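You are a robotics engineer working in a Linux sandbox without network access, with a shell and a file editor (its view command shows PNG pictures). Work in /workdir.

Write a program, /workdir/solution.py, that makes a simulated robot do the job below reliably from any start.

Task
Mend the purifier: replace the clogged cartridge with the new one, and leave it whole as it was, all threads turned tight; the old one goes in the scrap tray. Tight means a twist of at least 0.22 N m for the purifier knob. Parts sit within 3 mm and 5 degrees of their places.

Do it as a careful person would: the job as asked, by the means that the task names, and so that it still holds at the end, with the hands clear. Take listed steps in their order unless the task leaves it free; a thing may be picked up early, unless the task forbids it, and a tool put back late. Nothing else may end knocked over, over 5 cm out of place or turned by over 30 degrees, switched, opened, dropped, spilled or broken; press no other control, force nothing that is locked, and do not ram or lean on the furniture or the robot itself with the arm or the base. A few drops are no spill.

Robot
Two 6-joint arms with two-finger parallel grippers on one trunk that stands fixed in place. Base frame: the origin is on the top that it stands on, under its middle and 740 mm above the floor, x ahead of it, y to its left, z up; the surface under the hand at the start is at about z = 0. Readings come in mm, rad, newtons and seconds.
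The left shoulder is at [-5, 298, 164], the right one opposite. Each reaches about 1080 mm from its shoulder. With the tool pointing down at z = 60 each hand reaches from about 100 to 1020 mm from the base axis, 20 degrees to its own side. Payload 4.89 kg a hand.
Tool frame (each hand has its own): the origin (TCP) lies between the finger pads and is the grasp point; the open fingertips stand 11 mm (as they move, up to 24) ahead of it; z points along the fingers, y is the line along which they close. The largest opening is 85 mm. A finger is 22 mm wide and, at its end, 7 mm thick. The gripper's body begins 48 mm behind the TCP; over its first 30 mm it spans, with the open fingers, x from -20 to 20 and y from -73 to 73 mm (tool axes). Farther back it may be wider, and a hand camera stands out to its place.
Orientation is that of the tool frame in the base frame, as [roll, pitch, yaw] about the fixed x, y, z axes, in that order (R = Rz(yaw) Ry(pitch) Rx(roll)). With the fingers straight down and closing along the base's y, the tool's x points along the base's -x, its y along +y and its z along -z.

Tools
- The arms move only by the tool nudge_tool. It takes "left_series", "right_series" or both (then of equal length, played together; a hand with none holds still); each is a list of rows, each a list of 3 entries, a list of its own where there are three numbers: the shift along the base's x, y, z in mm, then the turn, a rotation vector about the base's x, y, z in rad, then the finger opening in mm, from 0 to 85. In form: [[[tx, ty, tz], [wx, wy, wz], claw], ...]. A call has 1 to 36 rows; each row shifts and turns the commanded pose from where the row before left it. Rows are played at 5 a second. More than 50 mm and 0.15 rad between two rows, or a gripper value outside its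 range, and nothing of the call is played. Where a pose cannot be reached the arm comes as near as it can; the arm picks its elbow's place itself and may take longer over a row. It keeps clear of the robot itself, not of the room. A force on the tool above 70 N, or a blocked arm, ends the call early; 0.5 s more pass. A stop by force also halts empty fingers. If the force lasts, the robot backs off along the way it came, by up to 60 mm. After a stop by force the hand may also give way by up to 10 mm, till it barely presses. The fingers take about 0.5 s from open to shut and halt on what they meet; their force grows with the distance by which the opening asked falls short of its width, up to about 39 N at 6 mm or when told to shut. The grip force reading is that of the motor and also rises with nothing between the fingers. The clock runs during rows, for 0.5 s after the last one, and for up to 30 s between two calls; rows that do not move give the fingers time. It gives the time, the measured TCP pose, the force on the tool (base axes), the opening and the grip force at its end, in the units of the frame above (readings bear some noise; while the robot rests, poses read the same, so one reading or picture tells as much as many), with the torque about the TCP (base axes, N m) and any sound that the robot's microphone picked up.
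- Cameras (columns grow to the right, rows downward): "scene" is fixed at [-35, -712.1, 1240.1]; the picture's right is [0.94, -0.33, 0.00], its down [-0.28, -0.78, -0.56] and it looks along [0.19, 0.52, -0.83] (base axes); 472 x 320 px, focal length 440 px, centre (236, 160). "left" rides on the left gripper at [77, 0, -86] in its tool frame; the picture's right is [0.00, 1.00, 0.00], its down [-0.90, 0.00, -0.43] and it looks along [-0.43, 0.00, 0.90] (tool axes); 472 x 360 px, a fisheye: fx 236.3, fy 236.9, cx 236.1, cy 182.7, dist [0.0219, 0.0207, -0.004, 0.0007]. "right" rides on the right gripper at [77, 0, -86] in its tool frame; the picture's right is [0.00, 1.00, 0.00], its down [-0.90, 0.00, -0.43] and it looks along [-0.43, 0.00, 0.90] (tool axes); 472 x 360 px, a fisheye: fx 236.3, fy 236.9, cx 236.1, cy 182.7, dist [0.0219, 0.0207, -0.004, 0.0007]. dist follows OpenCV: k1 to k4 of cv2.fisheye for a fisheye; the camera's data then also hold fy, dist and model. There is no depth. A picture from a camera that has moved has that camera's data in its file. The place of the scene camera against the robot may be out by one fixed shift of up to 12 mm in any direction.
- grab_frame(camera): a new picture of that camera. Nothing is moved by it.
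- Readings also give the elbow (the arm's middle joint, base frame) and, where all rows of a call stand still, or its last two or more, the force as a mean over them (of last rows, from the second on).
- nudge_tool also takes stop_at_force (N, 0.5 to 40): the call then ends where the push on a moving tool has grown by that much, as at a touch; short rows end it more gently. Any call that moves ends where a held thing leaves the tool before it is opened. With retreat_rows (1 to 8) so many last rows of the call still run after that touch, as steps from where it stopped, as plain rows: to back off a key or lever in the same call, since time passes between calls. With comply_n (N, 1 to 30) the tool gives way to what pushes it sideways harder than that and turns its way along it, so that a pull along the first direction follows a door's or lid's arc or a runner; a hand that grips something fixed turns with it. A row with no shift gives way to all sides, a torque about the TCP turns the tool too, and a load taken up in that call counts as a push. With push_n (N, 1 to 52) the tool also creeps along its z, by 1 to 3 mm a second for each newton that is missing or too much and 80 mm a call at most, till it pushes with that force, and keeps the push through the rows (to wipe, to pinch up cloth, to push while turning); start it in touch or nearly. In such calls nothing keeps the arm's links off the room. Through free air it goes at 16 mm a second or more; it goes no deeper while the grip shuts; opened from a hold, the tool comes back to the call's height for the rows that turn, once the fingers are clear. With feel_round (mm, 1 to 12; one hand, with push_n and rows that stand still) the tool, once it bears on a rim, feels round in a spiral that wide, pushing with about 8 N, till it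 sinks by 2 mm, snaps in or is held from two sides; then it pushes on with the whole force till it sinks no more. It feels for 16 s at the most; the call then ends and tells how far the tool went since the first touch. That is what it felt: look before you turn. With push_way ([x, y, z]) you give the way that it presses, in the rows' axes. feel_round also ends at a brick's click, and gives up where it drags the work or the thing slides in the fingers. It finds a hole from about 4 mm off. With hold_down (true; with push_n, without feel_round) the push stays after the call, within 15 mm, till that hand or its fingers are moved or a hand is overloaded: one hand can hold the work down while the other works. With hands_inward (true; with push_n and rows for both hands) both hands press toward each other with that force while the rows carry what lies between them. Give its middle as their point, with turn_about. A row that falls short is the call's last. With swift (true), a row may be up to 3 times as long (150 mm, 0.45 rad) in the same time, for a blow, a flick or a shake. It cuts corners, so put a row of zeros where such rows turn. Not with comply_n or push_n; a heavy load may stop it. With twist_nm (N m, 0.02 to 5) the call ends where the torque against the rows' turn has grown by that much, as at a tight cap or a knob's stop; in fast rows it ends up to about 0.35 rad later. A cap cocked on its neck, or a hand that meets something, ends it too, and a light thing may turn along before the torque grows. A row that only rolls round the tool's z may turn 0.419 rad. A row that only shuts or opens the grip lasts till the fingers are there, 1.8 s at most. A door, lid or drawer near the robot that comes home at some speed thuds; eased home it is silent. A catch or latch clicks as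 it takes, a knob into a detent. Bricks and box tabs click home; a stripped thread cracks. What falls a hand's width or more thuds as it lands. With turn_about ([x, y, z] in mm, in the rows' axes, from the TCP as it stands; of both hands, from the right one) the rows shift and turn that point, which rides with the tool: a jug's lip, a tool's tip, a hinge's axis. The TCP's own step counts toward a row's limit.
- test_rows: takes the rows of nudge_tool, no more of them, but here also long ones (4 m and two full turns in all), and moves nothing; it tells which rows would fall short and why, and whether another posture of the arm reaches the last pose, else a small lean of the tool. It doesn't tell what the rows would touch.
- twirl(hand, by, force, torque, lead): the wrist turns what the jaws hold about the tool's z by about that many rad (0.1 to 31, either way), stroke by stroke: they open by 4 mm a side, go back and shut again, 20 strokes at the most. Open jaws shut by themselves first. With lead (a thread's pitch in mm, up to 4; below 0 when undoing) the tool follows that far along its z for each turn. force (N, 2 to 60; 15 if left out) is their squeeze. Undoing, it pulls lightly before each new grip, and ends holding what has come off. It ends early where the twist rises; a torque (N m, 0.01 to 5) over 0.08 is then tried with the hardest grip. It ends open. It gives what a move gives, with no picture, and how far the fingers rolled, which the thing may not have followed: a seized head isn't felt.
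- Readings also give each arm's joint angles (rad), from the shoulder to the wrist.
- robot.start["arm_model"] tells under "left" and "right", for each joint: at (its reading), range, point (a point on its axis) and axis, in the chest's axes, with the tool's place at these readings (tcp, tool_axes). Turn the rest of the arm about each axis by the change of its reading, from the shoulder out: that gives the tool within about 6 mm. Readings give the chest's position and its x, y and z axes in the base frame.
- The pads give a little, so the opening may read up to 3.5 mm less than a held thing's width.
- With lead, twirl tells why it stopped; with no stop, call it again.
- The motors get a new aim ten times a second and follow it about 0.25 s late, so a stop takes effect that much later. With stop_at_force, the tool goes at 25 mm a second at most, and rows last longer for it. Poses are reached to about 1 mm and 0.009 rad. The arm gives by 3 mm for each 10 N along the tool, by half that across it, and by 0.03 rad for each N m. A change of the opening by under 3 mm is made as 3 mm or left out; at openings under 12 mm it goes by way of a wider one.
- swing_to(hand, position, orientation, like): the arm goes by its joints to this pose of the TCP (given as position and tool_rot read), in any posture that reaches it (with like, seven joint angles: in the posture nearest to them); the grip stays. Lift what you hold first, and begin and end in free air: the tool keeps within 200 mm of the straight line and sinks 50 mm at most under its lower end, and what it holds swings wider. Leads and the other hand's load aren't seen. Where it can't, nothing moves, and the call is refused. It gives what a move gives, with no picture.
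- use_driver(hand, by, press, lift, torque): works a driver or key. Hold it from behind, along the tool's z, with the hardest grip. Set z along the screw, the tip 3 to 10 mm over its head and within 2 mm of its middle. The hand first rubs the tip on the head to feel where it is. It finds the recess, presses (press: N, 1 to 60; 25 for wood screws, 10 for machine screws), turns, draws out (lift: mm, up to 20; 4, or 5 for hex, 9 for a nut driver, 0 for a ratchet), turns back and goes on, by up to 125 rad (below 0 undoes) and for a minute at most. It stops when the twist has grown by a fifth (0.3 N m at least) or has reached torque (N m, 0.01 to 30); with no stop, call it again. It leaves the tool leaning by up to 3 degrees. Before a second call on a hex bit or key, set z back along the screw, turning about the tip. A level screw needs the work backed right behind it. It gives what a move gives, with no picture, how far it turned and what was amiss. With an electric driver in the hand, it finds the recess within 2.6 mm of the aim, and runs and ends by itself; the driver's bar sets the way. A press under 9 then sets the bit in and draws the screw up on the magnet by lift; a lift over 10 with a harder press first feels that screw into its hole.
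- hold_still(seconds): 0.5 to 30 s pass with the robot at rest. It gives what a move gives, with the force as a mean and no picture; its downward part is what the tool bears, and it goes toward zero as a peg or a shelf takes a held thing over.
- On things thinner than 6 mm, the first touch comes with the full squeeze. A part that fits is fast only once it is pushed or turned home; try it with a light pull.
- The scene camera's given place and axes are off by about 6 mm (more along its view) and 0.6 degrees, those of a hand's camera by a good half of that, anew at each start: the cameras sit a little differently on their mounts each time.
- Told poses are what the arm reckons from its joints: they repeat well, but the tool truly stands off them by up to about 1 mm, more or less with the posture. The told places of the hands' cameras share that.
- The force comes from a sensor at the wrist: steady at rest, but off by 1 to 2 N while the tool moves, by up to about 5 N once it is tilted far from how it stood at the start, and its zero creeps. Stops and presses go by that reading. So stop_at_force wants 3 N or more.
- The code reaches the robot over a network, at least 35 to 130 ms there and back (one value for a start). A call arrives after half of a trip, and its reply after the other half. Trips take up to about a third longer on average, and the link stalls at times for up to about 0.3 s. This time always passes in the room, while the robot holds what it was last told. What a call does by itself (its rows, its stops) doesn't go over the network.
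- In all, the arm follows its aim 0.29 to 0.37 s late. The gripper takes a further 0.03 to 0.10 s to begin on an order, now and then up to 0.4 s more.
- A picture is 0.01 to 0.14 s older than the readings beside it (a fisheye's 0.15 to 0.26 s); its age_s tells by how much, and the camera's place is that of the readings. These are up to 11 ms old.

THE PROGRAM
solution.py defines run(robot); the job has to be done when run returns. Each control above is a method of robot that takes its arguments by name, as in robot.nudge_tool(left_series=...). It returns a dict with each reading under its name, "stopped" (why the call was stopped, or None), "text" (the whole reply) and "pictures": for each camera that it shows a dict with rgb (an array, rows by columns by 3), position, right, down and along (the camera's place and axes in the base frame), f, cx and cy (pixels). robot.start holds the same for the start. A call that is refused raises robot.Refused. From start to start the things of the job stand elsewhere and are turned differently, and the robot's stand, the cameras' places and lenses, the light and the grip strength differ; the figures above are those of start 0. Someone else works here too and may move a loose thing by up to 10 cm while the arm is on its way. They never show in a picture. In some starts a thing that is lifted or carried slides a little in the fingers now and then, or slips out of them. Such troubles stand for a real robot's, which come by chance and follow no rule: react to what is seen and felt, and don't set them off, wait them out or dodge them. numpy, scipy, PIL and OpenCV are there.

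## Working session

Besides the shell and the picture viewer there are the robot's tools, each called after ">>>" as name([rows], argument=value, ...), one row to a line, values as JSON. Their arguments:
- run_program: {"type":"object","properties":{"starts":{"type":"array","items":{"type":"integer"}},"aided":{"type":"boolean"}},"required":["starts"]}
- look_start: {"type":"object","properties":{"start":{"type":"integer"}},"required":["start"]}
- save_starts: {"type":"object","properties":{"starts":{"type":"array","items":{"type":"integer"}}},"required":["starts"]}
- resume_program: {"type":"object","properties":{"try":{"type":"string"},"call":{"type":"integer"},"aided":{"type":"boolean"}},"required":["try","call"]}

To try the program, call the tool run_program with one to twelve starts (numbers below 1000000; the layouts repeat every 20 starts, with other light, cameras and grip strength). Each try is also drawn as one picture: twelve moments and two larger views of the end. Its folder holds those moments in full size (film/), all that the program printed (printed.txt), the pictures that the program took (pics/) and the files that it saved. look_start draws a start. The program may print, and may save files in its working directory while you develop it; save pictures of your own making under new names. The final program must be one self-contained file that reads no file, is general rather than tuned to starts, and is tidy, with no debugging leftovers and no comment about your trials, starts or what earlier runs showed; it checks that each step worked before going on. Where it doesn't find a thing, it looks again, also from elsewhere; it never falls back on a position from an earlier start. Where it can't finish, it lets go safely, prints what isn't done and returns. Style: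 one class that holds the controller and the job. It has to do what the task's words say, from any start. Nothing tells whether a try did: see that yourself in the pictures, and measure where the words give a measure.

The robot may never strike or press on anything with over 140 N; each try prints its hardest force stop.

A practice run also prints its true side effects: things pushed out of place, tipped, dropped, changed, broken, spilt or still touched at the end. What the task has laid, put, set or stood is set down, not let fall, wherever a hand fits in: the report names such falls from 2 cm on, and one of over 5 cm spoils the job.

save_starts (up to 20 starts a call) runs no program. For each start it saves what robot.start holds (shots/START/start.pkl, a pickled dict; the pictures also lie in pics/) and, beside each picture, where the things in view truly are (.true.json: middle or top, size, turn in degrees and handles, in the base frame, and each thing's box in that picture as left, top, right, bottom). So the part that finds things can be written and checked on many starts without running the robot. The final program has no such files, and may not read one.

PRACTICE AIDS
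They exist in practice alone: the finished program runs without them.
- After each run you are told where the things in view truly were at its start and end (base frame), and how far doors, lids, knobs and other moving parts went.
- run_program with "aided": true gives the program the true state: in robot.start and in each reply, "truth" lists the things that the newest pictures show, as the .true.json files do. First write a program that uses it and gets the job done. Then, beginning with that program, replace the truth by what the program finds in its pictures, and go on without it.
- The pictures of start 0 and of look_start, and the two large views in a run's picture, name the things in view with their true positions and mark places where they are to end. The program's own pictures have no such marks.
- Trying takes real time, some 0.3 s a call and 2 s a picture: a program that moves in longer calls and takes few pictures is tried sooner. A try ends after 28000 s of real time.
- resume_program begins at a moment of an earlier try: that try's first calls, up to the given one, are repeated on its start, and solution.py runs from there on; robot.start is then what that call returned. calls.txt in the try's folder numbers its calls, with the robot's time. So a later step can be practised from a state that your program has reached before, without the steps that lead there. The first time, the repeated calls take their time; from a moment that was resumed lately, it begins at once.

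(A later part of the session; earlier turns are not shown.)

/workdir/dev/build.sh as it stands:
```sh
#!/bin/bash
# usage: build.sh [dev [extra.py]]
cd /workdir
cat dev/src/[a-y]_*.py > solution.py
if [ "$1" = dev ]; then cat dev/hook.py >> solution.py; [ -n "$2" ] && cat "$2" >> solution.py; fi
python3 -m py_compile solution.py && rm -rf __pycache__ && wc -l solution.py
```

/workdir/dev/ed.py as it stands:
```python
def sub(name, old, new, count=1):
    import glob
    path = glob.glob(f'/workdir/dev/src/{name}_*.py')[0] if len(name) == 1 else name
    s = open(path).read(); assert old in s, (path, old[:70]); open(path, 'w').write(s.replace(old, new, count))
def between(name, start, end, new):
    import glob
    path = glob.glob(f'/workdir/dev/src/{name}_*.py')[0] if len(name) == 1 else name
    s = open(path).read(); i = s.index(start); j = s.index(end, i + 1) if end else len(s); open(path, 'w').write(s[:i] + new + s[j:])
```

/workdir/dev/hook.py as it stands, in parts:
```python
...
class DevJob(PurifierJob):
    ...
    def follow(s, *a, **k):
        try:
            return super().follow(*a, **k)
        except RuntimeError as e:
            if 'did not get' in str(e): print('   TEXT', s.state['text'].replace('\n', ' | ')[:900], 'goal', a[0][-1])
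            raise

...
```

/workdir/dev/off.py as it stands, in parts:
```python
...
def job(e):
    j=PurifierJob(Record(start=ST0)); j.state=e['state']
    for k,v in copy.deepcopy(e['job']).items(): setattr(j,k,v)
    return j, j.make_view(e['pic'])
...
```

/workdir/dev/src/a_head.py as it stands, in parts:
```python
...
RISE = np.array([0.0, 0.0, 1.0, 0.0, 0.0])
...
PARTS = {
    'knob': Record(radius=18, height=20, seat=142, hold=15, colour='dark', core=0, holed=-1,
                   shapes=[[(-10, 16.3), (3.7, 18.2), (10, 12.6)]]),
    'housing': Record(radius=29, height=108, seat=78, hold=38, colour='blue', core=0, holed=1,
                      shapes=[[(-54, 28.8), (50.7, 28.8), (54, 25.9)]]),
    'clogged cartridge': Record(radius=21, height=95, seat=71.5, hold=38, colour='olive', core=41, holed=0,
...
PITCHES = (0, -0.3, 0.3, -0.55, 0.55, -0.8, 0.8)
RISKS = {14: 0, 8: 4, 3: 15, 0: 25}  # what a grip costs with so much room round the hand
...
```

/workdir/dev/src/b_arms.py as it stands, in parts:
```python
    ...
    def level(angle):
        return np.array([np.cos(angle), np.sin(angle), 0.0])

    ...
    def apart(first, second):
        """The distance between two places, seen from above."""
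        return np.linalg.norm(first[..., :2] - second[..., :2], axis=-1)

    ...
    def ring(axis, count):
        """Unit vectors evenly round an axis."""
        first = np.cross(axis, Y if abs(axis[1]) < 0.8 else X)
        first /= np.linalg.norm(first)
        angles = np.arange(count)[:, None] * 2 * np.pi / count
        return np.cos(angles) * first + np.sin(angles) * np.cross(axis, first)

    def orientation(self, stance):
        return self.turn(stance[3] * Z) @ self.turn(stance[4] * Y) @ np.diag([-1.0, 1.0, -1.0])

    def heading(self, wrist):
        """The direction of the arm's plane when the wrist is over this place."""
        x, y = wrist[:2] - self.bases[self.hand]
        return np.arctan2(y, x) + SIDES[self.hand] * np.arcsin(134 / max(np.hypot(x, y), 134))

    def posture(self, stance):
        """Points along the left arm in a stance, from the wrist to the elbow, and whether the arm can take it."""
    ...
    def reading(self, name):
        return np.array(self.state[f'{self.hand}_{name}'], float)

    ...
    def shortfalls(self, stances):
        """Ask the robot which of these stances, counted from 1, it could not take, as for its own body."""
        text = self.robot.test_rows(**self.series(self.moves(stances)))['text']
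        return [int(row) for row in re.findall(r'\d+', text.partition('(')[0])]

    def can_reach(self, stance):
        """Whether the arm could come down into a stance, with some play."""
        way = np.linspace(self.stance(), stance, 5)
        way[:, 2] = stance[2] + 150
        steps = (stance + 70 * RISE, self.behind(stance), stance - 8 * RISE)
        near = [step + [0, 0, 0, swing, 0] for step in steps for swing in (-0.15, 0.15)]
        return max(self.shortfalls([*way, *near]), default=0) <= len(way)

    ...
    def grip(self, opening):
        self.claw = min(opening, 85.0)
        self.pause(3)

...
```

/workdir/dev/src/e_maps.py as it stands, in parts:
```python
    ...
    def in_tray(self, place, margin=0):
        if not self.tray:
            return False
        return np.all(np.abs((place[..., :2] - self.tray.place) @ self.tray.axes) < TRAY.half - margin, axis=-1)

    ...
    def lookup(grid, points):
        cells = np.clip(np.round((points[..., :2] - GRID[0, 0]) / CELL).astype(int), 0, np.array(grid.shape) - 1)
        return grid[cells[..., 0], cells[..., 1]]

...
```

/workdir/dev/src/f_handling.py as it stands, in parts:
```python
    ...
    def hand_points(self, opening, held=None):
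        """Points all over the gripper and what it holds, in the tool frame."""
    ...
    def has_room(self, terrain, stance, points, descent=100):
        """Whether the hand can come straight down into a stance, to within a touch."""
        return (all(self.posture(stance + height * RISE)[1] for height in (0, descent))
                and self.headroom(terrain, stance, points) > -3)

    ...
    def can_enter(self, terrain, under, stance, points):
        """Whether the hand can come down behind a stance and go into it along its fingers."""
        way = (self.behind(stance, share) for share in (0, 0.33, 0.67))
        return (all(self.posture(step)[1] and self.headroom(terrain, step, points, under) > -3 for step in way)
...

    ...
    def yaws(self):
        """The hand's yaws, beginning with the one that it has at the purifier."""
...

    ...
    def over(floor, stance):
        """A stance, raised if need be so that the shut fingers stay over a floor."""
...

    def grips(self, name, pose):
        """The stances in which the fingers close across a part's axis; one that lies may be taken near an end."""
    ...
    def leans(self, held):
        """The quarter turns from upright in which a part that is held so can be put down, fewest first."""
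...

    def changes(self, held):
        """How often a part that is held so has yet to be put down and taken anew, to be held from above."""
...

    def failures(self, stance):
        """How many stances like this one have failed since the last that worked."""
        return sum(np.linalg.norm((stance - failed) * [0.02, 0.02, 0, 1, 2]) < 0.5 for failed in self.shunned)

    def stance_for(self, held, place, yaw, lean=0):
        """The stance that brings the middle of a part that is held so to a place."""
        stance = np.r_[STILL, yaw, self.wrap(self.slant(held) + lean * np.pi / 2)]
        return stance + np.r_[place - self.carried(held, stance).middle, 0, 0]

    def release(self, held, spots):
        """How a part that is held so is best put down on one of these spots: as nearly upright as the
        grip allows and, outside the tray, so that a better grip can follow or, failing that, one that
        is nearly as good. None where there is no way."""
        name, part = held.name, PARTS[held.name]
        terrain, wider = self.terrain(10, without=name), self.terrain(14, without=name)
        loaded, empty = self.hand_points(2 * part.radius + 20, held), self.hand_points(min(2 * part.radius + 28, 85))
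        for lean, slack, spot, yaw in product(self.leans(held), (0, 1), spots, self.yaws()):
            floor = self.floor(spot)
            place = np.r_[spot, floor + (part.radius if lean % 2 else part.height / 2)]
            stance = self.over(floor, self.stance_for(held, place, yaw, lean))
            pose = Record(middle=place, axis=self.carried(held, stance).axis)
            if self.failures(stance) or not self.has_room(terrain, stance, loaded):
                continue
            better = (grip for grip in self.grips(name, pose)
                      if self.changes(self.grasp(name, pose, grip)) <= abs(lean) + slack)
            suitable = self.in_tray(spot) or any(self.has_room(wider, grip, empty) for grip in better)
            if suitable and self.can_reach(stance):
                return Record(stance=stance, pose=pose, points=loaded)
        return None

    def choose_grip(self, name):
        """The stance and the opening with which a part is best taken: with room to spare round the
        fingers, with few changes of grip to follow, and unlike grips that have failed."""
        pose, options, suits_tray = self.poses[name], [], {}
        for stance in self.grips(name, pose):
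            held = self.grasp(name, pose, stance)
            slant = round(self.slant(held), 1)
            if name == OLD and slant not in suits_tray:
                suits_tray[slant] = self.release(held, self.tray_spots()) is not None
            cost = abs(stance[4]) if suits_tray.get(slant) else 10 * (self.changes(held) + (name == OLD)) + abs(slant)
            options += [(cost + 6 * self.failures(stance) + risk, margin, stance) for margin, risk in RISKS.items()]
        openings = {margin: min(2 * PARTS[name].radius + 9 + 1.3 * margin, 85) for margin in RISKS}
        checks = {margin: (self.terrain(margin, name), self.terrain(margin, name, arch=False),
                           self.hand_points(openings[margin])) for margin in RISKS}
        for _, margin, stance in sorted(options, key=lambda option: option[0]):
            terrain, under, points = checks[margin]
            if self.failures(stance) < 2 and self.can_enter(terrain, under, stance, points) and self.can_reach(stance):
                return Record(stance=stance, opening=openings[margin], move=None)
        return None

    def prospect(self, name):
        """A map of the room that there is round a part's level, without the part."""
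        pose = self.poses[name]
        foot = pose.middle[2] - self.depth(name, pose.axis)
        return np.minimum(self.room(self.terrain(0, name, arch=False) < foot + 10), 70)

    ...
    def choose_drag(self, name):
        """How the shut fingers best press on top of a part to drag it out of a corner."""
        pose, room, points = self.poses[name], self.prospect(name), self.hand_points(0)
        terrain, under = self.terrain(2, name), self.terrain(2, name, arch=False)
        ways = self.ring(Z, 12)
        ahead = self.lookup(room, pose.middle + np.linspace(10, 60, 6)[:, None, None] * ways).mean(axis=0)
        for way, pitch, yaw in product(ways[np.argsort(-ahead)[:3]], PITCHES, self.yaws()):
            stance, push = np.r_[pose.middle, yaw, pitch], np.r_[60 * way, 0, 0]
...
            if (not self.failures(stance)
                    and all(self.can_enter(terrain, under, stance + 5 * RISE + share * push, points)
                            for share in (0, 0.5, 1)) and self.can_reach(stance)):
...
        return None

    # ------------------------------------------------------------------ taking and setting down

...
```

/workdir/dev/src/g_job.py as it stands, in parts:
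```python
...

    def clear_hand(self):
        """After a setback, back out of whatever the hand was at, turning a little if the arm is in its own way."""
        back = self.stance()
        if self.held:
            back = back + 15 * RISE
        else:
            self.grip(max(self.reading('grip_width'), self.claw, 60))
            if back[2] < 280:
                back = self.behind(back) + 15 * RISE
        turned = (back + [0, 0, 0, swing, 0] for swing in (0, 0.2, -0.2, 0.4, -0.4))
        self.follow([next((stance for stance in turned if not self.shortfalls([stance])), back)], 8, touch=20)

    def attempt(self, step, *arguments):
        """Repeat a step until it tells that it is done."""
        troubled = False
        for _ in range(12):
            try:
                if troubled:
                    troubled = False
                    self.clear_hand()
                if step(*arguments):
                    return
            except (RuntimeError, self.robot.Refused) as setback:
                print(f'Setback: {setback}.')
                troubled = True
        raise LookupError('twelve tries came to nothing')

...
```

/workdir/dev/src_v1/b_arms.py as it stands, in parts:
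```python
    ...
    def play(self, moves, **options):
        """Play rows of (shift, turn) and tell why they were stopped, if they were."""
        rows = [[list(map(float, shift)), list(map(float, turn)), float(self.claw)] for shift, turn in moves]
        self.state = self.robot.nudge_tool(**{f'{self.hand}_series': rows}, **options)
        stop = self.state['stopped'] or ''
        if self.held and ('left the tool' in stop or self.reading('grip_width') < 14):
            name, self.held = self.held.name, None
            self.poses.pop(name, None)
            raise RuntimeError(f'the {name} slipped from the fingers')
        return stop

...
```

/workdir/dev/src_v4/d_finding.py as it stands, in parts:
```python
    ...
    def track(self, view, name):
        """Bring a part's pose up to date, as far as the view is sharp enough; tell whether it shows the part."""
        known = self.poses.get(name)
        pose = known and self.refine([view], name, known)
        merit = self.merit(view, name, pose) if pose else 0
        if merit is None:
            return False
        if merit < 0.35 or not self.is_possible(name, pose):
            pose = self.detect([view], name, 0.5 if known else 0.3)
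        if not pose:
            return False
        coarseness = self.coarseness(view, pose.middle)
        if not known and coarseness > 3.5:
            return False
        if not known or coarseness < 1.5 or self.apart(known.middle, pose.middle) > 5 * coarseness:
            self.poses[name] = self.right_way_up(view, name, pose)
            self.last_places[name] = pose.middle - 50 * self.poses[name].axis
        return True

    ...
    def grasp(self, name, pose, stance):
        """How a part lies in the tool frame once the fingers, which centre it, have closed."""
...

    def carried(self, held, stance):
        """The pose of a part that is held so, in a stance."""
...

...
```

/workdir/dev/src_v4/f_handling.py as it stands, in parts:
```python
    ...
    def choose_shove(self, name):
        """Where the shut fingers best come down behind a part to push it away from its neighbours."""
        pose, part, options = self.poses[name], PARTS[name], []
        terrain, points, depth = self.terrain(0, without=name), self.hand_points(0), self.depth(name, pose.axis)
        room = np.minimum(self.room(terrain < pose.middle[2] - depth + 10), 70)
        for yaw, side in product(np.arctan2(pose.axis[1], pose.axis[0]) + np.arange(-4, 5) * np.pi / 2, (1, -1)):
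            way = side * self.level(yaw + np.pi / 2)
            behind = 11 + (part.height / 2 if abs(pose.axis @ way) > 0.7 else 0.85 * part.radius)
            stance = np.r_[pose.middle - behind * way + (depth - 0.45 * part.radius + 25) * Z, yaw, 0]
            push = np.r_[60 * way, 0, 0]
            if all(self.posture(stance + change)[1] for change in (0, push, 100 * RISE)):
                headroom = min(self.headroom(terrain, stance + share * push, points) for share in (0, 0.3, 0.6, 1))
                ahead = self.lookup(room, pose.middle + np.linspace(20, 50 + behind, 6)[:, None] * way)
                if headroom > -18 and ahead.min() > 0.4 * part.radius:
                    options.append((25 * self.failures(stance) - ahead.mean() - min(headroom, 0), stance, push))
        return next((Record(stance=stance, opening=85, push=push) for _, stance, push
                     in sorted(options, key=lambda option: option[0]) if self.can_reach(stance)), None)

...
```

```bash
cd /workdir/dev && python3 - <<'E'
from ed import *
import glob,re
for f in glob.glob('src/*.py'):
    s=open(f).read(); s=s.replace('self.shunned','self.tried').replace('self.failures(','self.repeats(').replace('def failures(','def repeats('); open(f,'w').write(s)
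between('f','    def repeats(','    def stance_for','''    def repeats(self, stance):
        """How many stances like this one have been tried in the present step of the job."""
        return sum(np.linalg.norm((stance - other) * [0.02, 0.02, 0, 1, 2]) < 0.5 for other in self.tried)

''')
sub('f','self.held, self.tried, self.round = held, [], None','self.held, self.round = held, None')
sub('f','name, self.held, self.tried = self.held.name, None, []','name, self.held = self.held.name, None')
sub('f','and unlike grips that have failed.','and unlike the grips that have been tried.')
sub('g','''        troubled = False
        for _ in range(12):''','''        self.tried, troubled = [], False
        for _ in range(12):''')
between('f','    def release(','    def choose_grip','''    def grip_test(self, name, margin):
        """The opening that leaves a margin round a part, and a test of whether a grip has that margin all round."""
        opening = min(2 * PARTS[name].radius + 9 + 1.3 * margin, 85)
        terrain, under = self.terrain(margin, name), self.terrain(margin, name, arch=False)
        points = self.hand_points(opening)
        return opening, lambda stance: self.can_enter(terrain, under, stance, points) and self.can_reach(stance)

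    def release(self, held, spots):
        """How a part that is held so is best put down on one of these spots: as nearly upright as the
        grip allows and, outside the tray, so that a better grip can follow or, failing that, one that
        is nearly as good. None where there is no way."""
        name, part = held.name, PARTS[held.name]
        terrain, points = self.terrain(10, name), self.hand_points(2 * part.radius + 20, held)
        _, fits = self.grip_test(name, max(RISKS))
        for lean, slack, spot, yaw in product(self.leans(held), (0, 1), spots, self.yaws()):
            floor = self.floor(spot)
            place = np.r_[spot, floor + (part.radius if lean % 2 else part.height / 2)]
            stance = self.over(floor, self.stance_for(held, place, yaw, lean))
            pose = Record(middle=place, axis=self.carried(held, stance).axis)
            if self.repeats(stance) or not self.has_room(terrain, stance, points):
                continue
            better = (grip for grip in self.grips(name, pose)
                      if self.changes(self.grasp(name, pose, grip)) <= abs(lean) + slack)
            if (self.in_tray(spot) or any(map(fits, better))) and self.can_reach(stance):
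                return Record(stance=stance, pose=pose, points=points)
        return None

''')
between('f','        openings = {margin:','    def prospect','''        tests = {margin: self.grip_test(name, margin) for margin in RISKS}
        for _, margin, stance in sorted(options, key=lambda option: option[0]):
            opening, fits = tests[margin]
            if self.repeats(stance) < 2 and fits(stance):
                return Record(stance=stance, opening=opening, move=None)
        return None

''')
between('f','    def prospect','    # ------------------------------------------------------------------ taking and setting down','''    def prospects(self, name, ways, length):
        """For each way along which a part might be moved so far: the least room that it has there, and
        how good the way is, for its room and for leading toward the arm."""
        pose = self.poses[name]
        room = self.room(self.terrain(0, name, arch=False) < pose.middle[2] - self.depth(name, pose.axis) + 10)
        ahead = np.minimum(self.lookup(room, pose.middle + np.linspace(20, length, 6)[:, None, None] * ways), 70)
        return ahead.min(axis=0), ahead.mean(axis=0) - 0.1 * self.apart(pose.middle + 60 * ways, self.bases[self.hand])

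    def choose_shove(self, name):
        """Where the shut fingers best come down behind a part to push it away from its neighbours."""
        pose, part, options = self.poses[name], PARTS[name], []
        terrain, points, depth = self.terrain(0, name), self.hand_points(0), self.depth(name, pose.axis)
        for yaw, side in product(np.arctan2(pose.axis[1], pose.axis[0]) + np.arange(-4, 5) * np.pi / 2, (1, -1)):
            way = side * self.level(yaw + np.pi / 2)
            behind = 11 + (part.height / 2 if abs(pose.axis @ way) > 0.7 else 0.85 * part.radius)
            stance = np.r_[pose.middle - behind * way + (depth - 0.45 * part.radius + 25) * Z, yaw, 0]
            push = np.r_[60 * way, 0, 0]
            if self.repeats(stance) < 2 and all(self.posture(stance + change)[1] for change in (0, push, 100 * RISE)):
                headroom = min(self.headroom(terrain, stance + share * push, points) for share in (0, 0.3, 0.6, 1))
                (room,), (merit,) = self.prospects(name, way[None], 50 + behind)
                if headroom > -18 and room > 0.4 * part.radius:
                    options.append((25 * self.repeats(stance) - merit - min(headroom, 0), stance, push))
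        return next((Record(stance=stance, opening=0, move=self.shove, push=push) for _, stance, push
                     in sorted(options, key=lambda option: option[0]) if self.can_reach(stance)), None)

    def choose_drag(self, name):
        """How the shut fingers best press on top of a part to drag it out of a corner, or into reach."""
        pose, points, ways = self.poses[name], self.hand_points(0), self.ring(Z, 12)
        terrain, under = self.terrain(3, name), self.terrain(3, name, arch=False)
        merits = self.prospects(name, ways, 60)[1] + 5 * np.abs(ways @ pose.axis)
        for way, pitch, yaw in product(ways[np.argsort(-merits)[:3]], PITCHES, self.yaws()):
            stance, push = np.r_[pose.middle, yaw, pitch], np.r_[60 * way, 0, 0]
            stance[:3] += self.depth(name, pose.axis) * Z - self.orientation(stance) @ [-11 * np.sign(pitch), 0, 25]
            steps = [stance + 5 * RISE + share * push for share in (0, 0.5, 1)]
            if (not self.repeats(stance) and all(self.can_enter(terrain, under, step, points) for step in steps)
                    and self.can_reach(steps[0]) and self.can_reach(steps[-1])):
                return Record(stance=stance, opening=0, move=self.drag, push=push)
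        return None

''')
sub('d','''        if not pose:
            return False
        coarseness''','''        if not pose or known and self.apart(known.middle, pose.middle) > 150:
            return False
        coarseness''')
sub('d','''"""Bring a part's pose up to date, as far as the view is sharp enough; tell whether it shows the part."""''','''"""Bring a part's pose up to date, as far as the view is sharp enough; tell whether it shows the part.
        What looks like the part far from its known place is not believed."""''')
between('g','    def clear_hand','    def attempt','''    def clear_hand(self):
        """After a setback, back out of whatever the hand was at, giving way where the arm cannot follow."""
        back = self.stance()
        if self.held:
            back = back + 15 * RISE
        else:
            self.grip(max(self.reading('grip_width'), self.claw, 60))
            if back[2] < 280:
                back = self.behind(back) + 15 * RISE
        inward = -self.level(self.heading(back))
        ways = (back + np.r_[length * inward, swing, 0] for length in (0, 40, 80) for swing in (0, 0.3, -0.3))
        for stance in islice((stance for stance in ways if not self.shortfalls([stance])), 1):
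            self.follow([stance], 8, touch=20)

''')
E
awk 'length>120{print FILENAME": "FNR}' src/*.py; grep -n "without=" src/*.py; sed -i 's/self.terrain(0, without=name)/self.terrain(0, name)/' src/*.py
time python3 nearsim.py 'runs(27)' 6 | head -12; time python3 plansim.py 'runs(27)' 4
```

```text
src/e_maps.py:106:    def terrain(self, margin, without=None, arch=True):
('housing', 'lying') [('grip', 72)] worst s 0.1
('housing', 'propped') [('grip', 69), ('none', 3)] worst s 0.4
('knob', 'down') [('drag', 5), ('grip', 65), ('none', 2)] worst s 0.6
('knob', 'lying') [('drag', 13), ('grip', 47), ('shove', 12)] worst s 0.2
('knob', 'up') [('drag', 8), ('grip', 63), ('none', 1)] worst s 0.5
('new cartridge', 'lying') [('drag', 1), ('grip', 67), ('shove', 4)] worst s 0.2
('new cartridge', 'propped') [('drag', 2), ('grip', 70)] worst s 0.4
27.63 housing propped none [ 81.16 -62.69] [-0.87  0.41] 357.0
27.67 knob up none [-136.11   12.76] [0. 0.] 357.0
27.75 housing propped none [ 79.48 -62.5 ] [ 0.84 -0.47] 357.0
27.77 housing propped none [ 77.37 -64.82] [ 0.91 -0.32] 357.0
27.78 knob down none [103.78 -30.15] [0. 0.] 357.0
('clogged cartridge', 'lying') [('nogrip0', 3), ('ok0', 36), ('ok1', 7), ('ok2', 1), ('shove0', 1)] worst s 0.5
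('housing', 'down') [('ok2', 38), ('ok3', 10)] worst s 0.7
('housing', 'lying') [('nogrip0', 1), ('ok1', 11), ('ok2', 36)] worst s 0.6
('knob', 'down') [('ok2', 38), ('ok3', 10)] worst s 1.8
('knob', 'lying') [('nogrip0', 1), ('ok1', 10), ('ok2', 35), ('shove0', 2)] worst s 0.5
('new cartridge', 'lying') [('nogrip0', 4), ('ok1', 5), ('ok2', 37), ('shove0', 2)] worst s 0.8
27.67 new cartridge lying nogrip 0 [  40.62 -127.84   21.  ] [-0.41 -0.91  0.  ]
27.67 new cartridge lying nogrip 0 [  57.5  -222.71   21.  ] [-0.39  0.92  0.  ]
27.69 clogged cartridge lying nogrip 0 [234.77 234.93  21.  ] [0.99 0.14 0.  ]
27.73 clogged cartridge lying nogrip 0 [ 410.45 -482.95   21.  ] [0.63 0.78 0.  ]
27.77 new cartridge lying nogrip 0 [  72.03 -121.67   21.  ] [1.   0.05 0.  ]
27.77 clogged cartridge lying nogrip 0 [ 359.44 -433.33   21.  ] [0.63 0.78 0.  ]
27.78 knob lying nogrip 0 [236.54 184.92  18.  ] [0.99 0.14 0.  ]
27.79 housing lying nogrip 0 [ 92.82 158.88  29.  ] [0.6 0.8 0. ]
27.79 new cartridge lying nogrip 0 [ 24.62 113.73  21.  ] [-0.91  0.41  0.  ]
real	0m25.512s
user	0m44.674s
sys	0m0.863s

real	1m59.277s
user	3m42.473s
sys	0m0.646s
```

```bash
cd /workdir/dev && python3 - <<'E'
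from ed import *
sub('f','self.terrain(3, name), self.terrain(3, name, arch=False)','self.terrain(2, name), self.terrain(2, name, arch=False)')
E
cd .. && dev/build.sh dev dev/x_near.py
```

```text
1565 solution.py
```

>>> run_program(starts=[81,83,90,91,92,93,94,95,96,97,98,99], aided=true)

```text
start 81: the program ran to its end; ended at 884 s after 341 calls; force stops 0; side effects: none; picture: runs/035_start81/film.png
truly, at the start (base frame, mm): new cartridge middle [223.0, -220.0, 48.0], turned -175.0 degrees; purifier housing middle [185.0, -130.0, 78.0], turned -90.0 degrees; purifier knob middle [185.0, -130.0, 142.0], turned -90.0 degrees; scrap tray top [161.0, 109.0, 4.0], turned 53.0 degrees; purifier leaflet middle [478.0, 140.0, 133.0], turned -108.0 degrees
truly, at the end (base frame, mm): purifier housing middle [185.0, -130.0, 78.0], turned -106.0 degrees; purifier knob middle [185.0, -130.0, 142.0], turned 24.0 degrees; clogged cartridge middle [161.0, 112.0, 52.0], turned 60.0 degrees; scrap tray top [161.0, 109.0, 4.0], turned 53.0 degrees; scrap tray middle [161.0, 109.0, 15.0], turned -127.0 degrees
FORCED DROP new cartridge [114. -56.] from 249
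Setback: the new cartridge slipped from the fingers.
FORCED DROP housing [ 60. -69.] from 258
Setback: the housing slipped from the fingers.
The purifier is mended.
cpu 22.6 time 883.6 calls 341

start 83: the program ran to its end; ended at 1141 s after 513 calls; force stops 0; side effects: none; picture: runs/035_start83/film.png
truly, at the start (base frame, mm): new cartridge middle [294.0, -175.0, 48.0], turned 86.0 degrees; purifier housing middle [235.0, -80.0, 78.0], turned -90.0 degrees; purifier knob middle [235.0, -80.0, 142.0], turned -90.0 degrees; scrap tray top [215.0, 195.0, 4.0], turned 122.0 degrees; purifier leaflet middle [536.0, -34.0, 133.0], turned -70.0 degrees
truly, at the end (base frame, mm): purifier housing middle [236.0, -80.0, 78.0], turned -135.0 degrees; purifier knob middle [235.0, -80.0, 142.0], turned -118.0 degrees; clogged cartridge middle [217.0, 197.0, 52.0], turned -165.0 degrees; scrap tray top [215.0, 195.0, 4.0], turned 122.0 degrees; purifier leaflet middle [540.0, -32.0, 133.0], turned -70.0 degrees; scrap tray middle [215.0, 195.0, 15.0], turned -58.0 degrees
FORCED DROP new cartridge [ 82. -48.] from 249
Setback: the new cartridge slipped from the fingers.
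SHOVE [ 476.6 -126.3   55.9   -1.2    0. ] [-55.1 -23.8]
SHOVE [ 475.  -123.8   55.3    2.     0. ] [-55.  -23.9]
SHOVE [ 476.8 -126.9   55.1   -1.2    0. ] [-55.5 -22.8]
FORCED DROP housing [114. -26.] from 256
Setback: the housing slipped from the fingers.
Setback: the housing does not sit in its place.
FORCED DROP knob [88. 57.] from 92
Setback: the knob slipped from the fingers.
The purifier is mended.
cpu 33.0 time 1141.2 calls 513

start 90: the program ran to its end; ended at 931 s after 484 calls; force stops 0; side effects: none; picture: runs/035_start90/film.png
truly, at the start (base frame, mm): new cartridge middle [275.0, -368.0, 48.0], turned -115.0 degrees; purifier housing middle [185.0, -80.0, 78.0], turned -90.0 degrees; purifier knob middle [185.0, -80.0, 142.0], turned -90.0 degrees; scrap tray top [186.0, 185.0, 4.0], turned 88.0 degrees; purifier leaflet middle [539.0, 3.0, 133.0], turned -88.0 degrees
truly, at the end (base frame, mm): new cartridge middle [185.0, -80.0, 72.0], turned -97.0 degrees; purifier housing middle [201.0, -244.0, 54.0], turned 9.0 degrees; purifier knob middle [267.0, 36.0, 10.0], turned -83.0 degrees; clogged cartridge middle [189.0, 185.0, 52.0], turned -165.0 degrees; scrap tray top [186.0, 185.0, 4.0], turned 88.0 degrees; purifier leaflet middle [539.0, 3.0, 133.0], turned -88.0 degrees
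FORCED DROP new cartridge [104. -63.] from 248
Setback: the new cartridge slipped from the fingers.
FORCED DROP housing [100. -78.] from 256
Setback: the housing slipped from the fingers.
Setback: the housing is no longer between the fingers.
Setback: the housing is no longer between the fingers.
Setback: the housing is no longer between the fingers.
Setback: the housing is not where it seemed to be.
Stopped: twelve tries came to nothing. Not done: put the housing back, screw the knob tight, look the work over.
cpu 33.4 time 931.1 calls 484

start 91: the program ran to its end; ended at 775 s after 265 calls; force stops 0; side effects: none; picture: runs/035_start91/film.png
truly, at the start (base frame, mm): new cartridge middle [230.0, -283.0, 48.0], turned -125.0 degrees; purifier housing middle [285.0, -130.0, 78.0], turned -90.0 degrees; purifier knob middle [285.0, -130.0, 142.0], turned -90.0 degrees; scrap tray top [237.0, 196.0, 4.0], turned 122.0 degrees; purifier leaflet middle [577.0, 72.0, 133.0], turned -87.0 degrees
truly, at the end (base frame, mm): purifier housing middle [286.0, -130.0, 78.0], turned -90.0 degrees; purifier knob middle [285.0, -130.0, 142.0], turned 33.0 degrees; clogged cartridge middle [229.0, 219.0, 52.0], turned -64.0 degrees; scrap tray top [237.0, 196.0, 4.0], turned 122.0 degrees; purifier leaflet middle [577.0, 72.0, 133.0], turned -87.0 degrees
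FORCED DROP new cartridge [108.  51.] from 120
Setback: the new cartridge slipped from the fingers.
The purifier is mended.
cpu 17.0 time 774.7 calls 265

start 92: the program ran to its end; ended at 544 s after 208 calls; force stops 0; side effects: none; picture: runs/035_start92/film.png
truly, at the start (base frame, mm): new cartridge middle [234.0, -283.0, 48.0], turned -175.0 degrees; purifier housing middle [285.0, -80.0, 78.0], turned -90.0 degrees; purifier knob middle [285.0, -80.0, 142.0], turned -90.0 degrees; scrap tray top [190.0, 171.0, 4.0], turned 119.0 degrees; purifier leaflet middle [553.0, 214.0, 133.0], turned -89.0 degrees
truly, at the end (base frame, mm): new cartridge middle [770.0, -496.0, 21.0], turned 1.0 degrees; purifier housing middle [360.0, 48.0, 54.0], turned -87.0 degrees; purifier knob middle [148.0, -128.0, 10.0], turned -76.0 degrees; clogged cartridge middle [189.0, 172.0, 52.0], turned 180.0 degrees; scrap tray top [190.0, 171.0, 4.0], turned 119.0 degrees; scrap tray middle [190.0, 171.0, 15.0], turned -61.0 degrees; purifier leaflet middle [553.0, 214.0, 133.0], turned -89.0 degrees
FORCED DROP new cartridge [ 78. -68.] from 273
Setback: the new cartridge slipped from the fingers.
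Stopped: the new cartridge is nowhere to be seen. Not done: fit the new cartridge, put the housing back, screw the knob tight, look the work over.
cpu 16.6 time 543.9 calls 208

start 93: the program ran to its end; ended at 585 s after 229 calls; force stops 0; side effects: none; picture: runs/035_start93/film.png
truly, at the start (base frame, mm): new cartridge middle [219.0, -254.0, 48.0], turned 116.0 degrees; purifier housing middle [285.0, -130.0, 78.0], turned -90.0 degrees; purifier knob middle [285.0, -130.0, 142.0], turned -90.0 degrees; scrap tray top [201.0, 235.0, 4.0], turned 61.0 degrees; purifier leaflet middle [577.0, 60.0, 133.0], turned -99.0 degrees
truly, at the end (base frame, mm): new cartridge middle [372.0, -191.0, 30.0], turned -155.0 degrees; purifier housing middle [136.0, -129.0, 54.0], turned -89.0 degrees; purifier knob middle [184.0, -28.0, 10.0], turned -79.0 degrees; clogged cartridge middle [200.0, 237.0, 52.0], turned 179.0 degrees; scrap tray top [201.0, 235.0, 4.0], turned 61.0 degrees
FORCED DROP new cartridge [ 67. -47.] from 248
Setback: the new cartridge slipped from the fingers.
DRAG [ 361.9 -194.3   88.2    0.4   -0.8] [ -0. -60.]
DRAG [ 363.8 -194.2   86.5   -2.8    0.8] [ -0. -60.]
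Setback: the hand cannot get at the new cartridge.
Setback: the hand cannot get at the new cartridge.
Setback: the hand cannot get at the new cartridge.
Setback: the hand cannot get at the new cartridge.
Setback: the hand cannot get at the new cartridge.
Setback: the hand cannot get at the new cartridge.
Setback: the hand cannot get at the new cartridge.
Setback: the hand cannot get at the new cartridge.
Setback: the hand cannot get at the new cartridge.
Setback: the hand cannot get at the new cartridge.
Setback: the hand cannot get at the new cartridge.
Stopped: twelve tries came to nothing. Not done: fit the new cartridge, put the housing back, screw the knob tight, look the work over.
cpu 23.1 time 584.9 calls 229

start 94: the program ran to its end; ended at 557 s after 206 calls; force stops 0; side effects: none; picture: runs/035_start94/film.png
truly, at the start (base frame, mm): new cartridge middle [283.0, -309.0, 48.0], turned -128.0 degrees; purifier housing middle [285.0, -80.0, 78.0], turned -90.0 degrees; purifier knob middle [285.0, -80.0, 142.0], turned -90.0 degrees; scrap tray top [192.0, 277.0, 4.0], turned 121.0 degrees; purifier leaflet middle [578.0, 74.0, 133.0], turned -69.0 degrees
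truly, at the end (base frame, mm): 
Setback: the knob slipped from the fingers.
FORCED DROP new cartridge [103. -46.] from 247
Setback: the new cartridge slipped from the fingers.
DRAG [ 661.3 -430.6   68.4   -0.6   -0.8] [-52.  30.]
Setback: the hand cannot get at the new cartridge.
Setback: the hand cannot get at the new cartridge.
Stopped: the new cartridge is nowhere to be seen. Not done: fit the new cartridge, put the housing back, screw the knob tight, look the work over.
cpu 16.8 time 556.8 calls 206

start 95: the program ran to its end; ended at 744 s after 247 calls; force stops 0; side effects: none; picture: runs/035_start95/film.png
truly, at the start (base frame, mm): new cartridge middle [283.0, -180.0, 48.0], turned -168.0 degrees; purifier housing middle [285.0, -30.0, 78.0], turned -90.0 degrees; purifier knob middle [285.0, -30.0, 142.0], turned -90.0 degrees; scrap tray top [243.0, 283.0, 4.0], turned 92.0 degrees; purifier leaflet middle [657.0, 219.0, 133.0], turned -89.0 degrees
truly, at the end (base frame, mm): purifier housing middle [285.0, -31.0, 78.0], turned -115.0 degrees; purifier knob middle [285.0, -30.0, 142.0], turned 28.0 degrees; clogged cartridge middle [245.0, 283.0, 52.0], turned 178.0 degrees; scrap tray top [243.0, 283.0, 4.0], turned 92.0 degrees
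FORCED DROP housing [ 95. -80.] from 256
Setback: the housing slipped from the fingers.
The purifier is mended.
cpu 16.1 time 744.0 calls 247

start 96: the program ran to its end; ended at 942 s after 374 calls; force stops 0; side effects: none; picture: runs/035_start96/film.png
truly, at the start (base frame, mm): new cartridge middle [253.0, -313.0, 48.0], turned 12.0 degrees; purifier housing middle [285.0, -30.0, 78.0], turned -90.0 degrees; purifier knob middle [285.0, -30.0, 142.0], turned -90.0 degrees; scrap tray top [171.0, 214.0, 4.0], turned 125.0 degrees; purifier leaflet middle [595.0, 182.0, 133.0], turned -102.0 degrees
truly, at the end (base frame, mm): purifier housing middle [285.0, -29.0, 78.0], turned 43.0 degrees; purifier knob middle [285.0, -30.0, 142.0], turned 4.0 degrees; clogged cartridge middle [172.0, 217.0, 52.0], turned 163.0 degrees; scrap tray top [171.0, 214.0, 4.0], turned 125.0 degrees; scrap tray middle [171.0, 214.0, 15.0], turned -55.0 degrees
FORCED DROP housing [ 89. -30.] from 256
Setback: the housing slipped from the fingers.
Setback: the fingers met something on the way to the housing.
Setback: the fingers met something on the way to the housing.
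Setback: the fingers met something on the way to the housing.
The purifier is mended.
cpu 21.9 time 942.3 calls 374

start 97: the program ran to its end; ended at 821 s after 311 calls; force stops 0; side effects: none; picture: runs/035_start97/film.png
truly, at the start (base frame, mm): new cartridge middle [237.0, -257.0, 48.0], turned 96.0 degrees; purifier housing middle [235.0, -80.0, 78.0], turned -90.0 degrees; purifier knob middle [235.0, -80.0, 142.0], turned -90.0 degrees; scrap tray top [123.0, 264.0, 4.0], turned 108.0 degrees; purifier leaflet middle [500.0, -5.0, 133.0], turned -101.0 degrees
truly, at the end (base frame, mm): purifier housing middle [234.0, -80.0, 78.0], turned -47.0 degrees; purifier knob middle [235.0, -80.0, 142.0], turned 32.0 degrees; clogged cartridge middle [124.0, 268.0, 52.0], turned -13.0 degrees; scrap tray top [123.0, 264.0, 4.0], turned 108.0 degrees; purifier leaflet middle [500.0, -5.0, 133.0], turned -101.0 degrees
FORCED DROP new cartridge [ 62. -60.] from 120
Setback: the new cartridge slipped from the fingers.
DRAG [ 182.7 -368.7   70.    -2.3   -0.3] [ 0. 60.]
DRAG [ 173.2 -366.3   67.5   -2.8   -0.3] [ 0. 60.]
The purifier is mended.
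cpu 19.7 time 820.8 calls 311

start 98: the program ran to its end; ended at 986 s after 409 calls; force stops 0; side effects: none; picture: runs/035_start98/film.png
truly, at the start (base frame, mm): new cartridge middle [354.0, -332.0, 48.0], turned 79.0 degrees; purifier housing middle [285.0, -80.0, 78.0], turned -90.0 degrees; purifier knob middle [285.0, -80.0, 142.0], turned -90.0 degrees; scrap tray top [282.0, 206.0, 4.0], turned 61.0 degrees; purifier leaflet middle [588.0, 83.0, 133.0], turned -88.0 degrees; scrap tray middle [282.0, 206.0, 15.0], turned -119.0 degrees
truly, at the end (base frame, mm): purifier housing middle [285.0, -79.0, 78.0], turned 27.0 degrees; purifier knob middle [285.0, -80.0, 142.0], turned 35.0 degrees; clogged cartridge middle [282.0, 206.0, 52.0], turned -90.0 degrees; scrap tray top [282.0, 206.0, 4.0], turned 61.0 degrees; purifier leaflet middle [588.0, 83.0, 133.0], turned -88.0 degrees; scrap tray middle [282.0, 206.0, 15.0], turned -119.0 degrees
FORCED DROP new cartridge [ 99. -60.] from 272
Setback: the new cartridge slipped from the fingers.
Setback: the new cartridge slipped from the fingers.
Setback: the new cartridge slipped from the fingers.
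FORCED DROP housing [76. 45.] from 130
Setback: the housing slipped from the fingers.
The purifier is mended.
cpu 24.5 time 986.1 calls 409

start 99: the program ran to its end; ended at 777 s after 276 calls; force stops 0; side effects: none; picture: runs/035_start99/film.png
truly, at the start (base frame, mm): new cartridge middle [214.0, -357.0, 48.0], turned -82.0 degrees; purifier housing middle [235.0, -30.0, 78.0], turned -90.0 degrees; purifier knob middle [235.0, -30.0, 142.0], turned -90.0 degrees; scrap tray top [247.0, 175.0, 4.0], turned 62.0 degrees; purifier leaflet middle [544.0, 236.0, 133.0], turned -89.0 degrees
truly, at the end (base frame, mm): purifier housing middle [236.0, -30.0, 78.0], turned -89.0 degrees; purifier knob middle [235.0, -30.0, 142.0], turned 70.0 degrees; clogged cartridge middle [261.0, 196.0, 52.0], turned -91.0 degrees; scrap tray top [247.0, 175.0, 4.0], turned 62.0 degrees; scrap tray middle [247.0, 175.0, 15.0], turned -118.0 degrees
FORCED DROP knob [ 97. -57.] from 190
Setback: the knob slipped from the fingers.
The purifier is mended.
cpu 16.6 time 777.1 calls 276
```

```bash
cd /workdir && sed -n '/FORCED DROP housing/,$p' runs/035_start90/dev.txt | grep -v "nudge_tool\|knob\|cartridge" | cut -c1-170 | head -70
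```

```text
FORCED DROP housing [100. -78.] from 256
Setback: the housing slipped from the fingers.
   #220 look 48 t528 at [ 281.5 -162.6  339.9   -1.     0. ] w 60.4
     NEWPOSE housing [ 475.1 -367.    28.4] ax [ 82 -57  -4] agr 0.93/1.00 fill 1.00 | err [ 1.1 -1.  -0.6] tilt 90
   grip housing ([452.0, -351.0, 40.0], [-3.75, 0.0], 85) tests 1 cpu 0.0
   #225 look 49 t538 at [ 452.9 -349.6  139.7   -3.7   -0. ] w 85.2
     seen housing [ 475.5 -366.6   26.7] ax [ 83 -55   1] agr 0.98/1.00 fill 1.00 | err [ 1.5 -0.6 -2.3] tilt 90
   #235 look 51 t551 at [ 452.5 -351.    64.3   -3.7   -0. ] w 56.8
     HELD [28.8 -0.   9.8] housing [ 476.1 -367.3   54.3] ax [ 82 -57   1] agr 0.66/0.78 fill 1.00 | err [ 1.1 -0.3 -0.7] tilt 90 true in hand [27.7  0.3  9.1]
   release housing [ 172. -236.   39.] [-3.42, -0.02] axis [ 1.  -0.3  0. ]
   #240 look 52 t558 at [ 172.1 -235.4   77.6   -3.4   -0. ] w 56.8
     HELD [28.9 -0.  10.2] housing [ 199.8 -243.3   67.2] ax [ 96 -28   0] agr 0.60/0.78 fill 1.00 | err [ 0.8 -0.3 -0.8] tilt 90 true in hand [28.  -0.1  9.4]
   #245 look 53 t566 at [ 172.4 -236.   108.9   -3.4   -0. ] w 78.0
     seen housing [ 201.7 -242.2   27.9] ax [ 96 -27   2] agr 0.94/1.00 fill 1.00 | err [ 1.7 -0.2 -1.1] tilt 90
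   grip housing ([228.0, -250.0, 35.0], [-0.27, 0.8], 85) tests 1 cpu 0.0
   #250 look 54 t576 at [ 296.6 -268.3  140.2   -0.3    0.8] w 85.2
   #260 look 56 t592 at [ 259.9 -257.9   75.5   -0.3    0.8] w 57.2
     HELD [16.2  0.  25.8] housing [ 231.2 -249.8   69.1] ax [ 96 -27   2] agr 0.68/0.72 fill 1.00 | err [ 1.2 -0.8 -0.9] tilt 90 true in hand [17.9  0.5 26.1]
   release housing [ 197. -239.   84.] [-1.06, -0.76] axis [-0.  0.  1.]
   #265 look 57 t598 at [ 196.7 -238.4  122.1   -1.1   -0.8] w 57.2
     HELD [14.9  0.  27.1] housing [ 200.5 -245.2   92.1] ax [  1  -2 100] agr 0.71/0.72 fill 1.00 | err [ 1.5 -2.2  0.1] tilt 179 true in hand [16.9 -0.2 25.4]
   #270 look 58 t606 at [ 196.3 -238.2  154.7   -1.1   -0.8] w 78.4
     seen housing [ 199.9 -244.1   54. ] ax [  0   0 100] agr 0.84/1.00 fill 1.00 | err [ 0.9 -1.1  0. ] tilt 180
   grip housing ([200.0, -244.0, 92.0], [-1.58, 0.0], 85) tests 1 cpu 0.1
   #275 look 59 t613 at [ 200.8 -244.1  158.1   -1.6   -0. ] w 85.2
     NEWPOSE housing [ 199.8 -242.    54. ] ax [   0    0 -100] agr 0.78/1.00 fill 0.67 | err [0.8 1.  0. ] tilt 180 hole 0.99
   grip housing ([207.0, -244.0, 80.0], [-0.28, 0.8], 85) tests 1 cpu 0.1
   #280 look 60 t622 at [ 275.5 -263.8  160.5   -0.3    0.8] w 85.2
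Setback: the housing is no longer between the fingers.
   grip housing ([200.0, -242.0, 92.0], [-1.58, 0.0], 85) tests 1 cpu 0.1
   #291 look 62 t644 at [ 200.2 -241.3  157.8   -1.6   -0. ] w 85.2
     NEWPOSE housing [ 199.9 -242.2   54. ] ax [   0    0 -100] agr 0.78/1.00 fill 0.67 | err [0.9 0.8 0. ] tilt 180 hole 1.18
   grip housing ([205.0, -244.0, 86.0], [-3.42, -0.55], 85) tests 1 cpu 0.1
   #296 look 63 t652 at [ 247.8 -256.8  169.8   -3.4   -0.5] w 85.2
   #304 look 65 t663 at [ 222.2 -249.5  126.3   -3.4   -0.5] w 57.2
     HELD [13.  -0.  30.7] housing [ 217.5 -248.2   93.4] ax [  -1    0 -100] agr 0.91/0.72 fill 1.00 | err [ 1.5 -0.2 -0.6] tilt 180 true in hand [11.4  0.3 30.9]
   release housing [ 197. -241.   87.] [-0.8, -0.54] axis [-0.  0. -1.]
   #309 look 66 t672 at [ 195.4 -240.5  124.5   -0.8   -0.5] w 57.2
     HELD [12.7  0.  31.4] housing [ 199.1 -244.3   91. ] ax [   1   -1 -100] agr 0.74/0.72 fill 1.00 | err [-0.9  0.7 -1. ] tilt 180 true in hand [11.2  0.2 31.2]
   #314 look 67 t680 at [ 196.9 -239.9  157.    -0.8   -0.5] w 78.4
     seen housing [ 201.9 -243.5   54. ] ax [   0    0 -100] agr 0.71/1.00 fill 1.00 | err [-0.1  0.5  0. ] tilt 180 hole 1.13
   grip housing ([206.0, -247.0, 86.0], [-0.8, 0.55], 85) tests 1 cpu 0.1
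   #319 look 68 t686 at [ 236.8 -279.2  168.8   -0.8    0.5] w 85.2
Setback: the housing is no longer between the fingers.
   grip housing ([202.0, -243.0, 92.0], [-1.58, 0.0], 85) tests 1 cpu 0.1
   #330 look 70 t705 at [ 201.  -243.   157.1   -1.6   -0. ] w 85.2
     NEWPOSE housing [ 202.4 -243.1   54. ] ax [   0    0 -100] agr 0.78/1.00 fill 0.74 | err [0.4 0.9 0. ] tilt 180 hole 1.14
   grip housing ([207.0, -245.0, 86.0], [-0.28, 0.55], 85) tests 1 cpu 0.1
   #335 look 71 t712 at [ 250.9 -256.1  168.7   -0.3    0.5] w 85.2
Setback: the housing is no longer between the fingers.
   grip housing ([202.0, -244.0, 92.0], [-1.58, 0.0], 85) tests 1 cpu 0.1
   #346 look 73 t730 at [ 201.4 -242.9  157.8   -1.6   -0. ] w 85.2
     NEWPOSE housing [ 202.4 -243.    54. ] ax [   0    0 -100] agr 0.80/1.00 fill 0.71 | err [0.4 1.  0. ] tilt 180 hole 1.21
   grip housing ([201.0, -240.0, 90.0], [-1.06, -0.3], 85) tests 1 cpu 0.1
   #351 look 74 t736 at [ 190.3 -222.3  168.6   -1.1   -0.3] w 85.2
     seen housing [ 201.8 -243.3   54. ] ax [   0    0 -100] agr 0.76/1.00 fill 0.98 | err [-0.2  0.7  0. ] tilt 180 hole 1.15
   #359 look 76 t747 at [ 197.1 -235.3  124.7   -1.1   -0.3] w 58.0
     HELD [ 7.9  0.  36.5] housing [ 198.7 -238.1   87.5] ax [  -1    1 -100] agr 0.76/0.74 fill 1.00 | err [ 0.7 -0.1 -0.5] tilt 180 true in hand [ 8.2 -0.5 35.9]
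   release housing [ 200. -240.   91.] [-1.58, -0.31] axis [-0. -0. -1.]
   #364 look 77 t752 at [ 200.3 -240.1  129.2   -1.6   -0.3] w 58.0
     HELD [ 7.8  0.  36.5] housing [ 200.3 -243.9   92.1] ax [   0    1 -100] agr 0.61/0.74 fill 1.00 | err [ 0.3 -0.9  0.1] tilt 179 true in hand [ 8.7 -0.3 36.3]
   #369 look 78 t760 at [ 200.2 -240.3  160.6   -1.6   -0.3] w 78.0
     seen housing [ 200.6 -243.1   54. ] ax [   0    0 -100] agr 0.68/1.00 fill 0.92 | err [0.6 0.9 0. ] tilt 180 hole 1.15
   grip housing ([198.0, -242.0, 90.0], [-0.54, -0.3], 85) tests 1 cpu 0.1
   #374 look 79 t766 at [ 180.7 -229.9  169.1   -0.5   -0.3] w 85.2
     seen housing [ 200.  -243.7   54. ] ax [   0    0 -100] agr 0.78/1.00 fill 0.98 | err [-0.   0.3  0. ] tilt 180 hole 1.21
   #384 look 81 t779 at [ 192.2 -237.9  125.4   -0.5   -0.3] w 56.8
     HELD [ 7.5  0.  36.5] housing [ 195.2 -239.7   88.3] ax [  -1    1 -100] agr 0.85/0.71 fill 1.00 | err [ 0.2 -0.7 -0.7] tilt 180 true in hand [ 7.8  0.6 35.7]
   release housing [ 196. -244.   91.] [-0.01, -0.31] axis [ 0. -0. -1.]
   #389 look 82 t783 at [ 195.7 -244.2  128.5   -0.    -0.3] w 56.8
```

```bash
cd /workdir && sed -n '/FORCED DROP/,$p' runs/035_start93/dev.txt | grep -v "knob\|housing" | cut -c1-170 | head -32
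```

```text
FORCED DROP new cartridge [ 67. -47.] from 248
   #127 heard: thud
Setback: the new cartridge slipped from the fingers.
   #131 t402 nudge_tool {'stop_at_force': 20} [ 350.8 -181.3  319.2] F [0.0, 0.6, -0.7] T -0.02 w 60.3  | 
   #134 look 29 t404 at [ 350.8 -181.2  339.9   -0.9    0. ] w 60.3
     NEWPOSE new cartridge [ 371.6 -190.7   30.4] ax [ 37 -89 -26] agr 0.94/0.80 fill 0.99 | err [-0.4  0.3  0.4] tilt 77
   grip new cartridge None tests 0 cpu 0.1
   #140 look 30 t414 at [ 296.3 -219.   167.2    0.4   -0.8] w 0.0
DRAG [ 361.9 -194.3   88.2    0.4   -0.8] [ -0. -60.]
   #141 t422 nudge_tool {'stop_at_force': 4} [ 361.  -196.6   91.1] F [-2.0, -0.1, -0.3] T -0.09 w 0.0  | 
   #142 t424 nudge_tool {'stop_at_force': 4} [ 361.6 -193.8   77.9] F [-0.8, 0.0, -0.5] T -0.07 w 0.0  | 
   #143 t430 nudge_tool {'stop_at_force': 20} [ 295.9 -217.7  162.7] F [-1.8, -0.3, -0.6] T -0.09 w 0.0  | 
   #145 look 31 t431 at [ 295.9 -217.8  162.7    0.4   -0.8] w 0.0
   grip new cartridge None tests 0 cpu 0.1
   #152 look 32 t448 at [ 295.2 -217.7  168.    -2.8    0.8] w 0.0
DRAG [ 363.8 -194.2   86.5   -2.8    0.8] [ -0. -60.]
   #153 t456 nudge_tool {'stop_at_force': 4} [ 362.9 -195.5   92. ] F [-2.4, -0.1, -0.2] T -0.11 w 0.0  | 
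   #154 t458 nudge_tool {'stop_at_force': 4} [ 364.1 -194.4   76.3] F [-2.1, -0.5, -0.2] T -0.08 w 0.0  | 
   #155 t463 nudge_tool {'stop_at_force': 20} [ 298.2 -219.7  160.8] F [-2.1, -0.1, -1.1] T -0.12 w 0.0  | 
   #157 look 33 t464 at [ 298.2 -219.7  160.8   -2.8    0.8] w 0.0
   grip new cartridge None tests 0 cpu 0.1
Setback: the hand cannot get at the new cartridge.
   #160 t472 nudge_tool {'stop_at_force': 20} [ 232.4 -244.9  244.4] F [-2.0, -0.4, -0.8] T -0.1 w 60.0  | 
   #163 look 34 t479 at [ 430.4 -109.7  339.5   -0.8    0. ] w 59.7
     NEWPOSE new cartridge [ 371.  -191.7   28.3] ax [ 38 -89 -24] agr 0.70/0.78 fill 0.82 | err [-1.  -0.7 -1.7] tilt 77
   grip new cartridge None tests 0 cpu 0.1
Setback: the hand cannot get at the new cartridge.
   #166 t482 nudge_tool {'stop_at_force': 20} [ 430.6 -109.6  339.6] F [-0.8, 0.2, -0.7] T -0.03 w 59.7  | 
   #169 look 35 t487 at [ 219.8 -109.8  340.    -1.    -0. ] w 59.7
     NEWPOSE new cartridge [ 369.7 -189.2   34.8] ax [ 38 -89 -25] agr 0.92/0.81 fill 1.00 | err [-2.3  1.8  4.8] tilt 77
   grip new cartridge None tests 0 cpu 0.1
Setback: the hand cannot get at the new cartridge.
```

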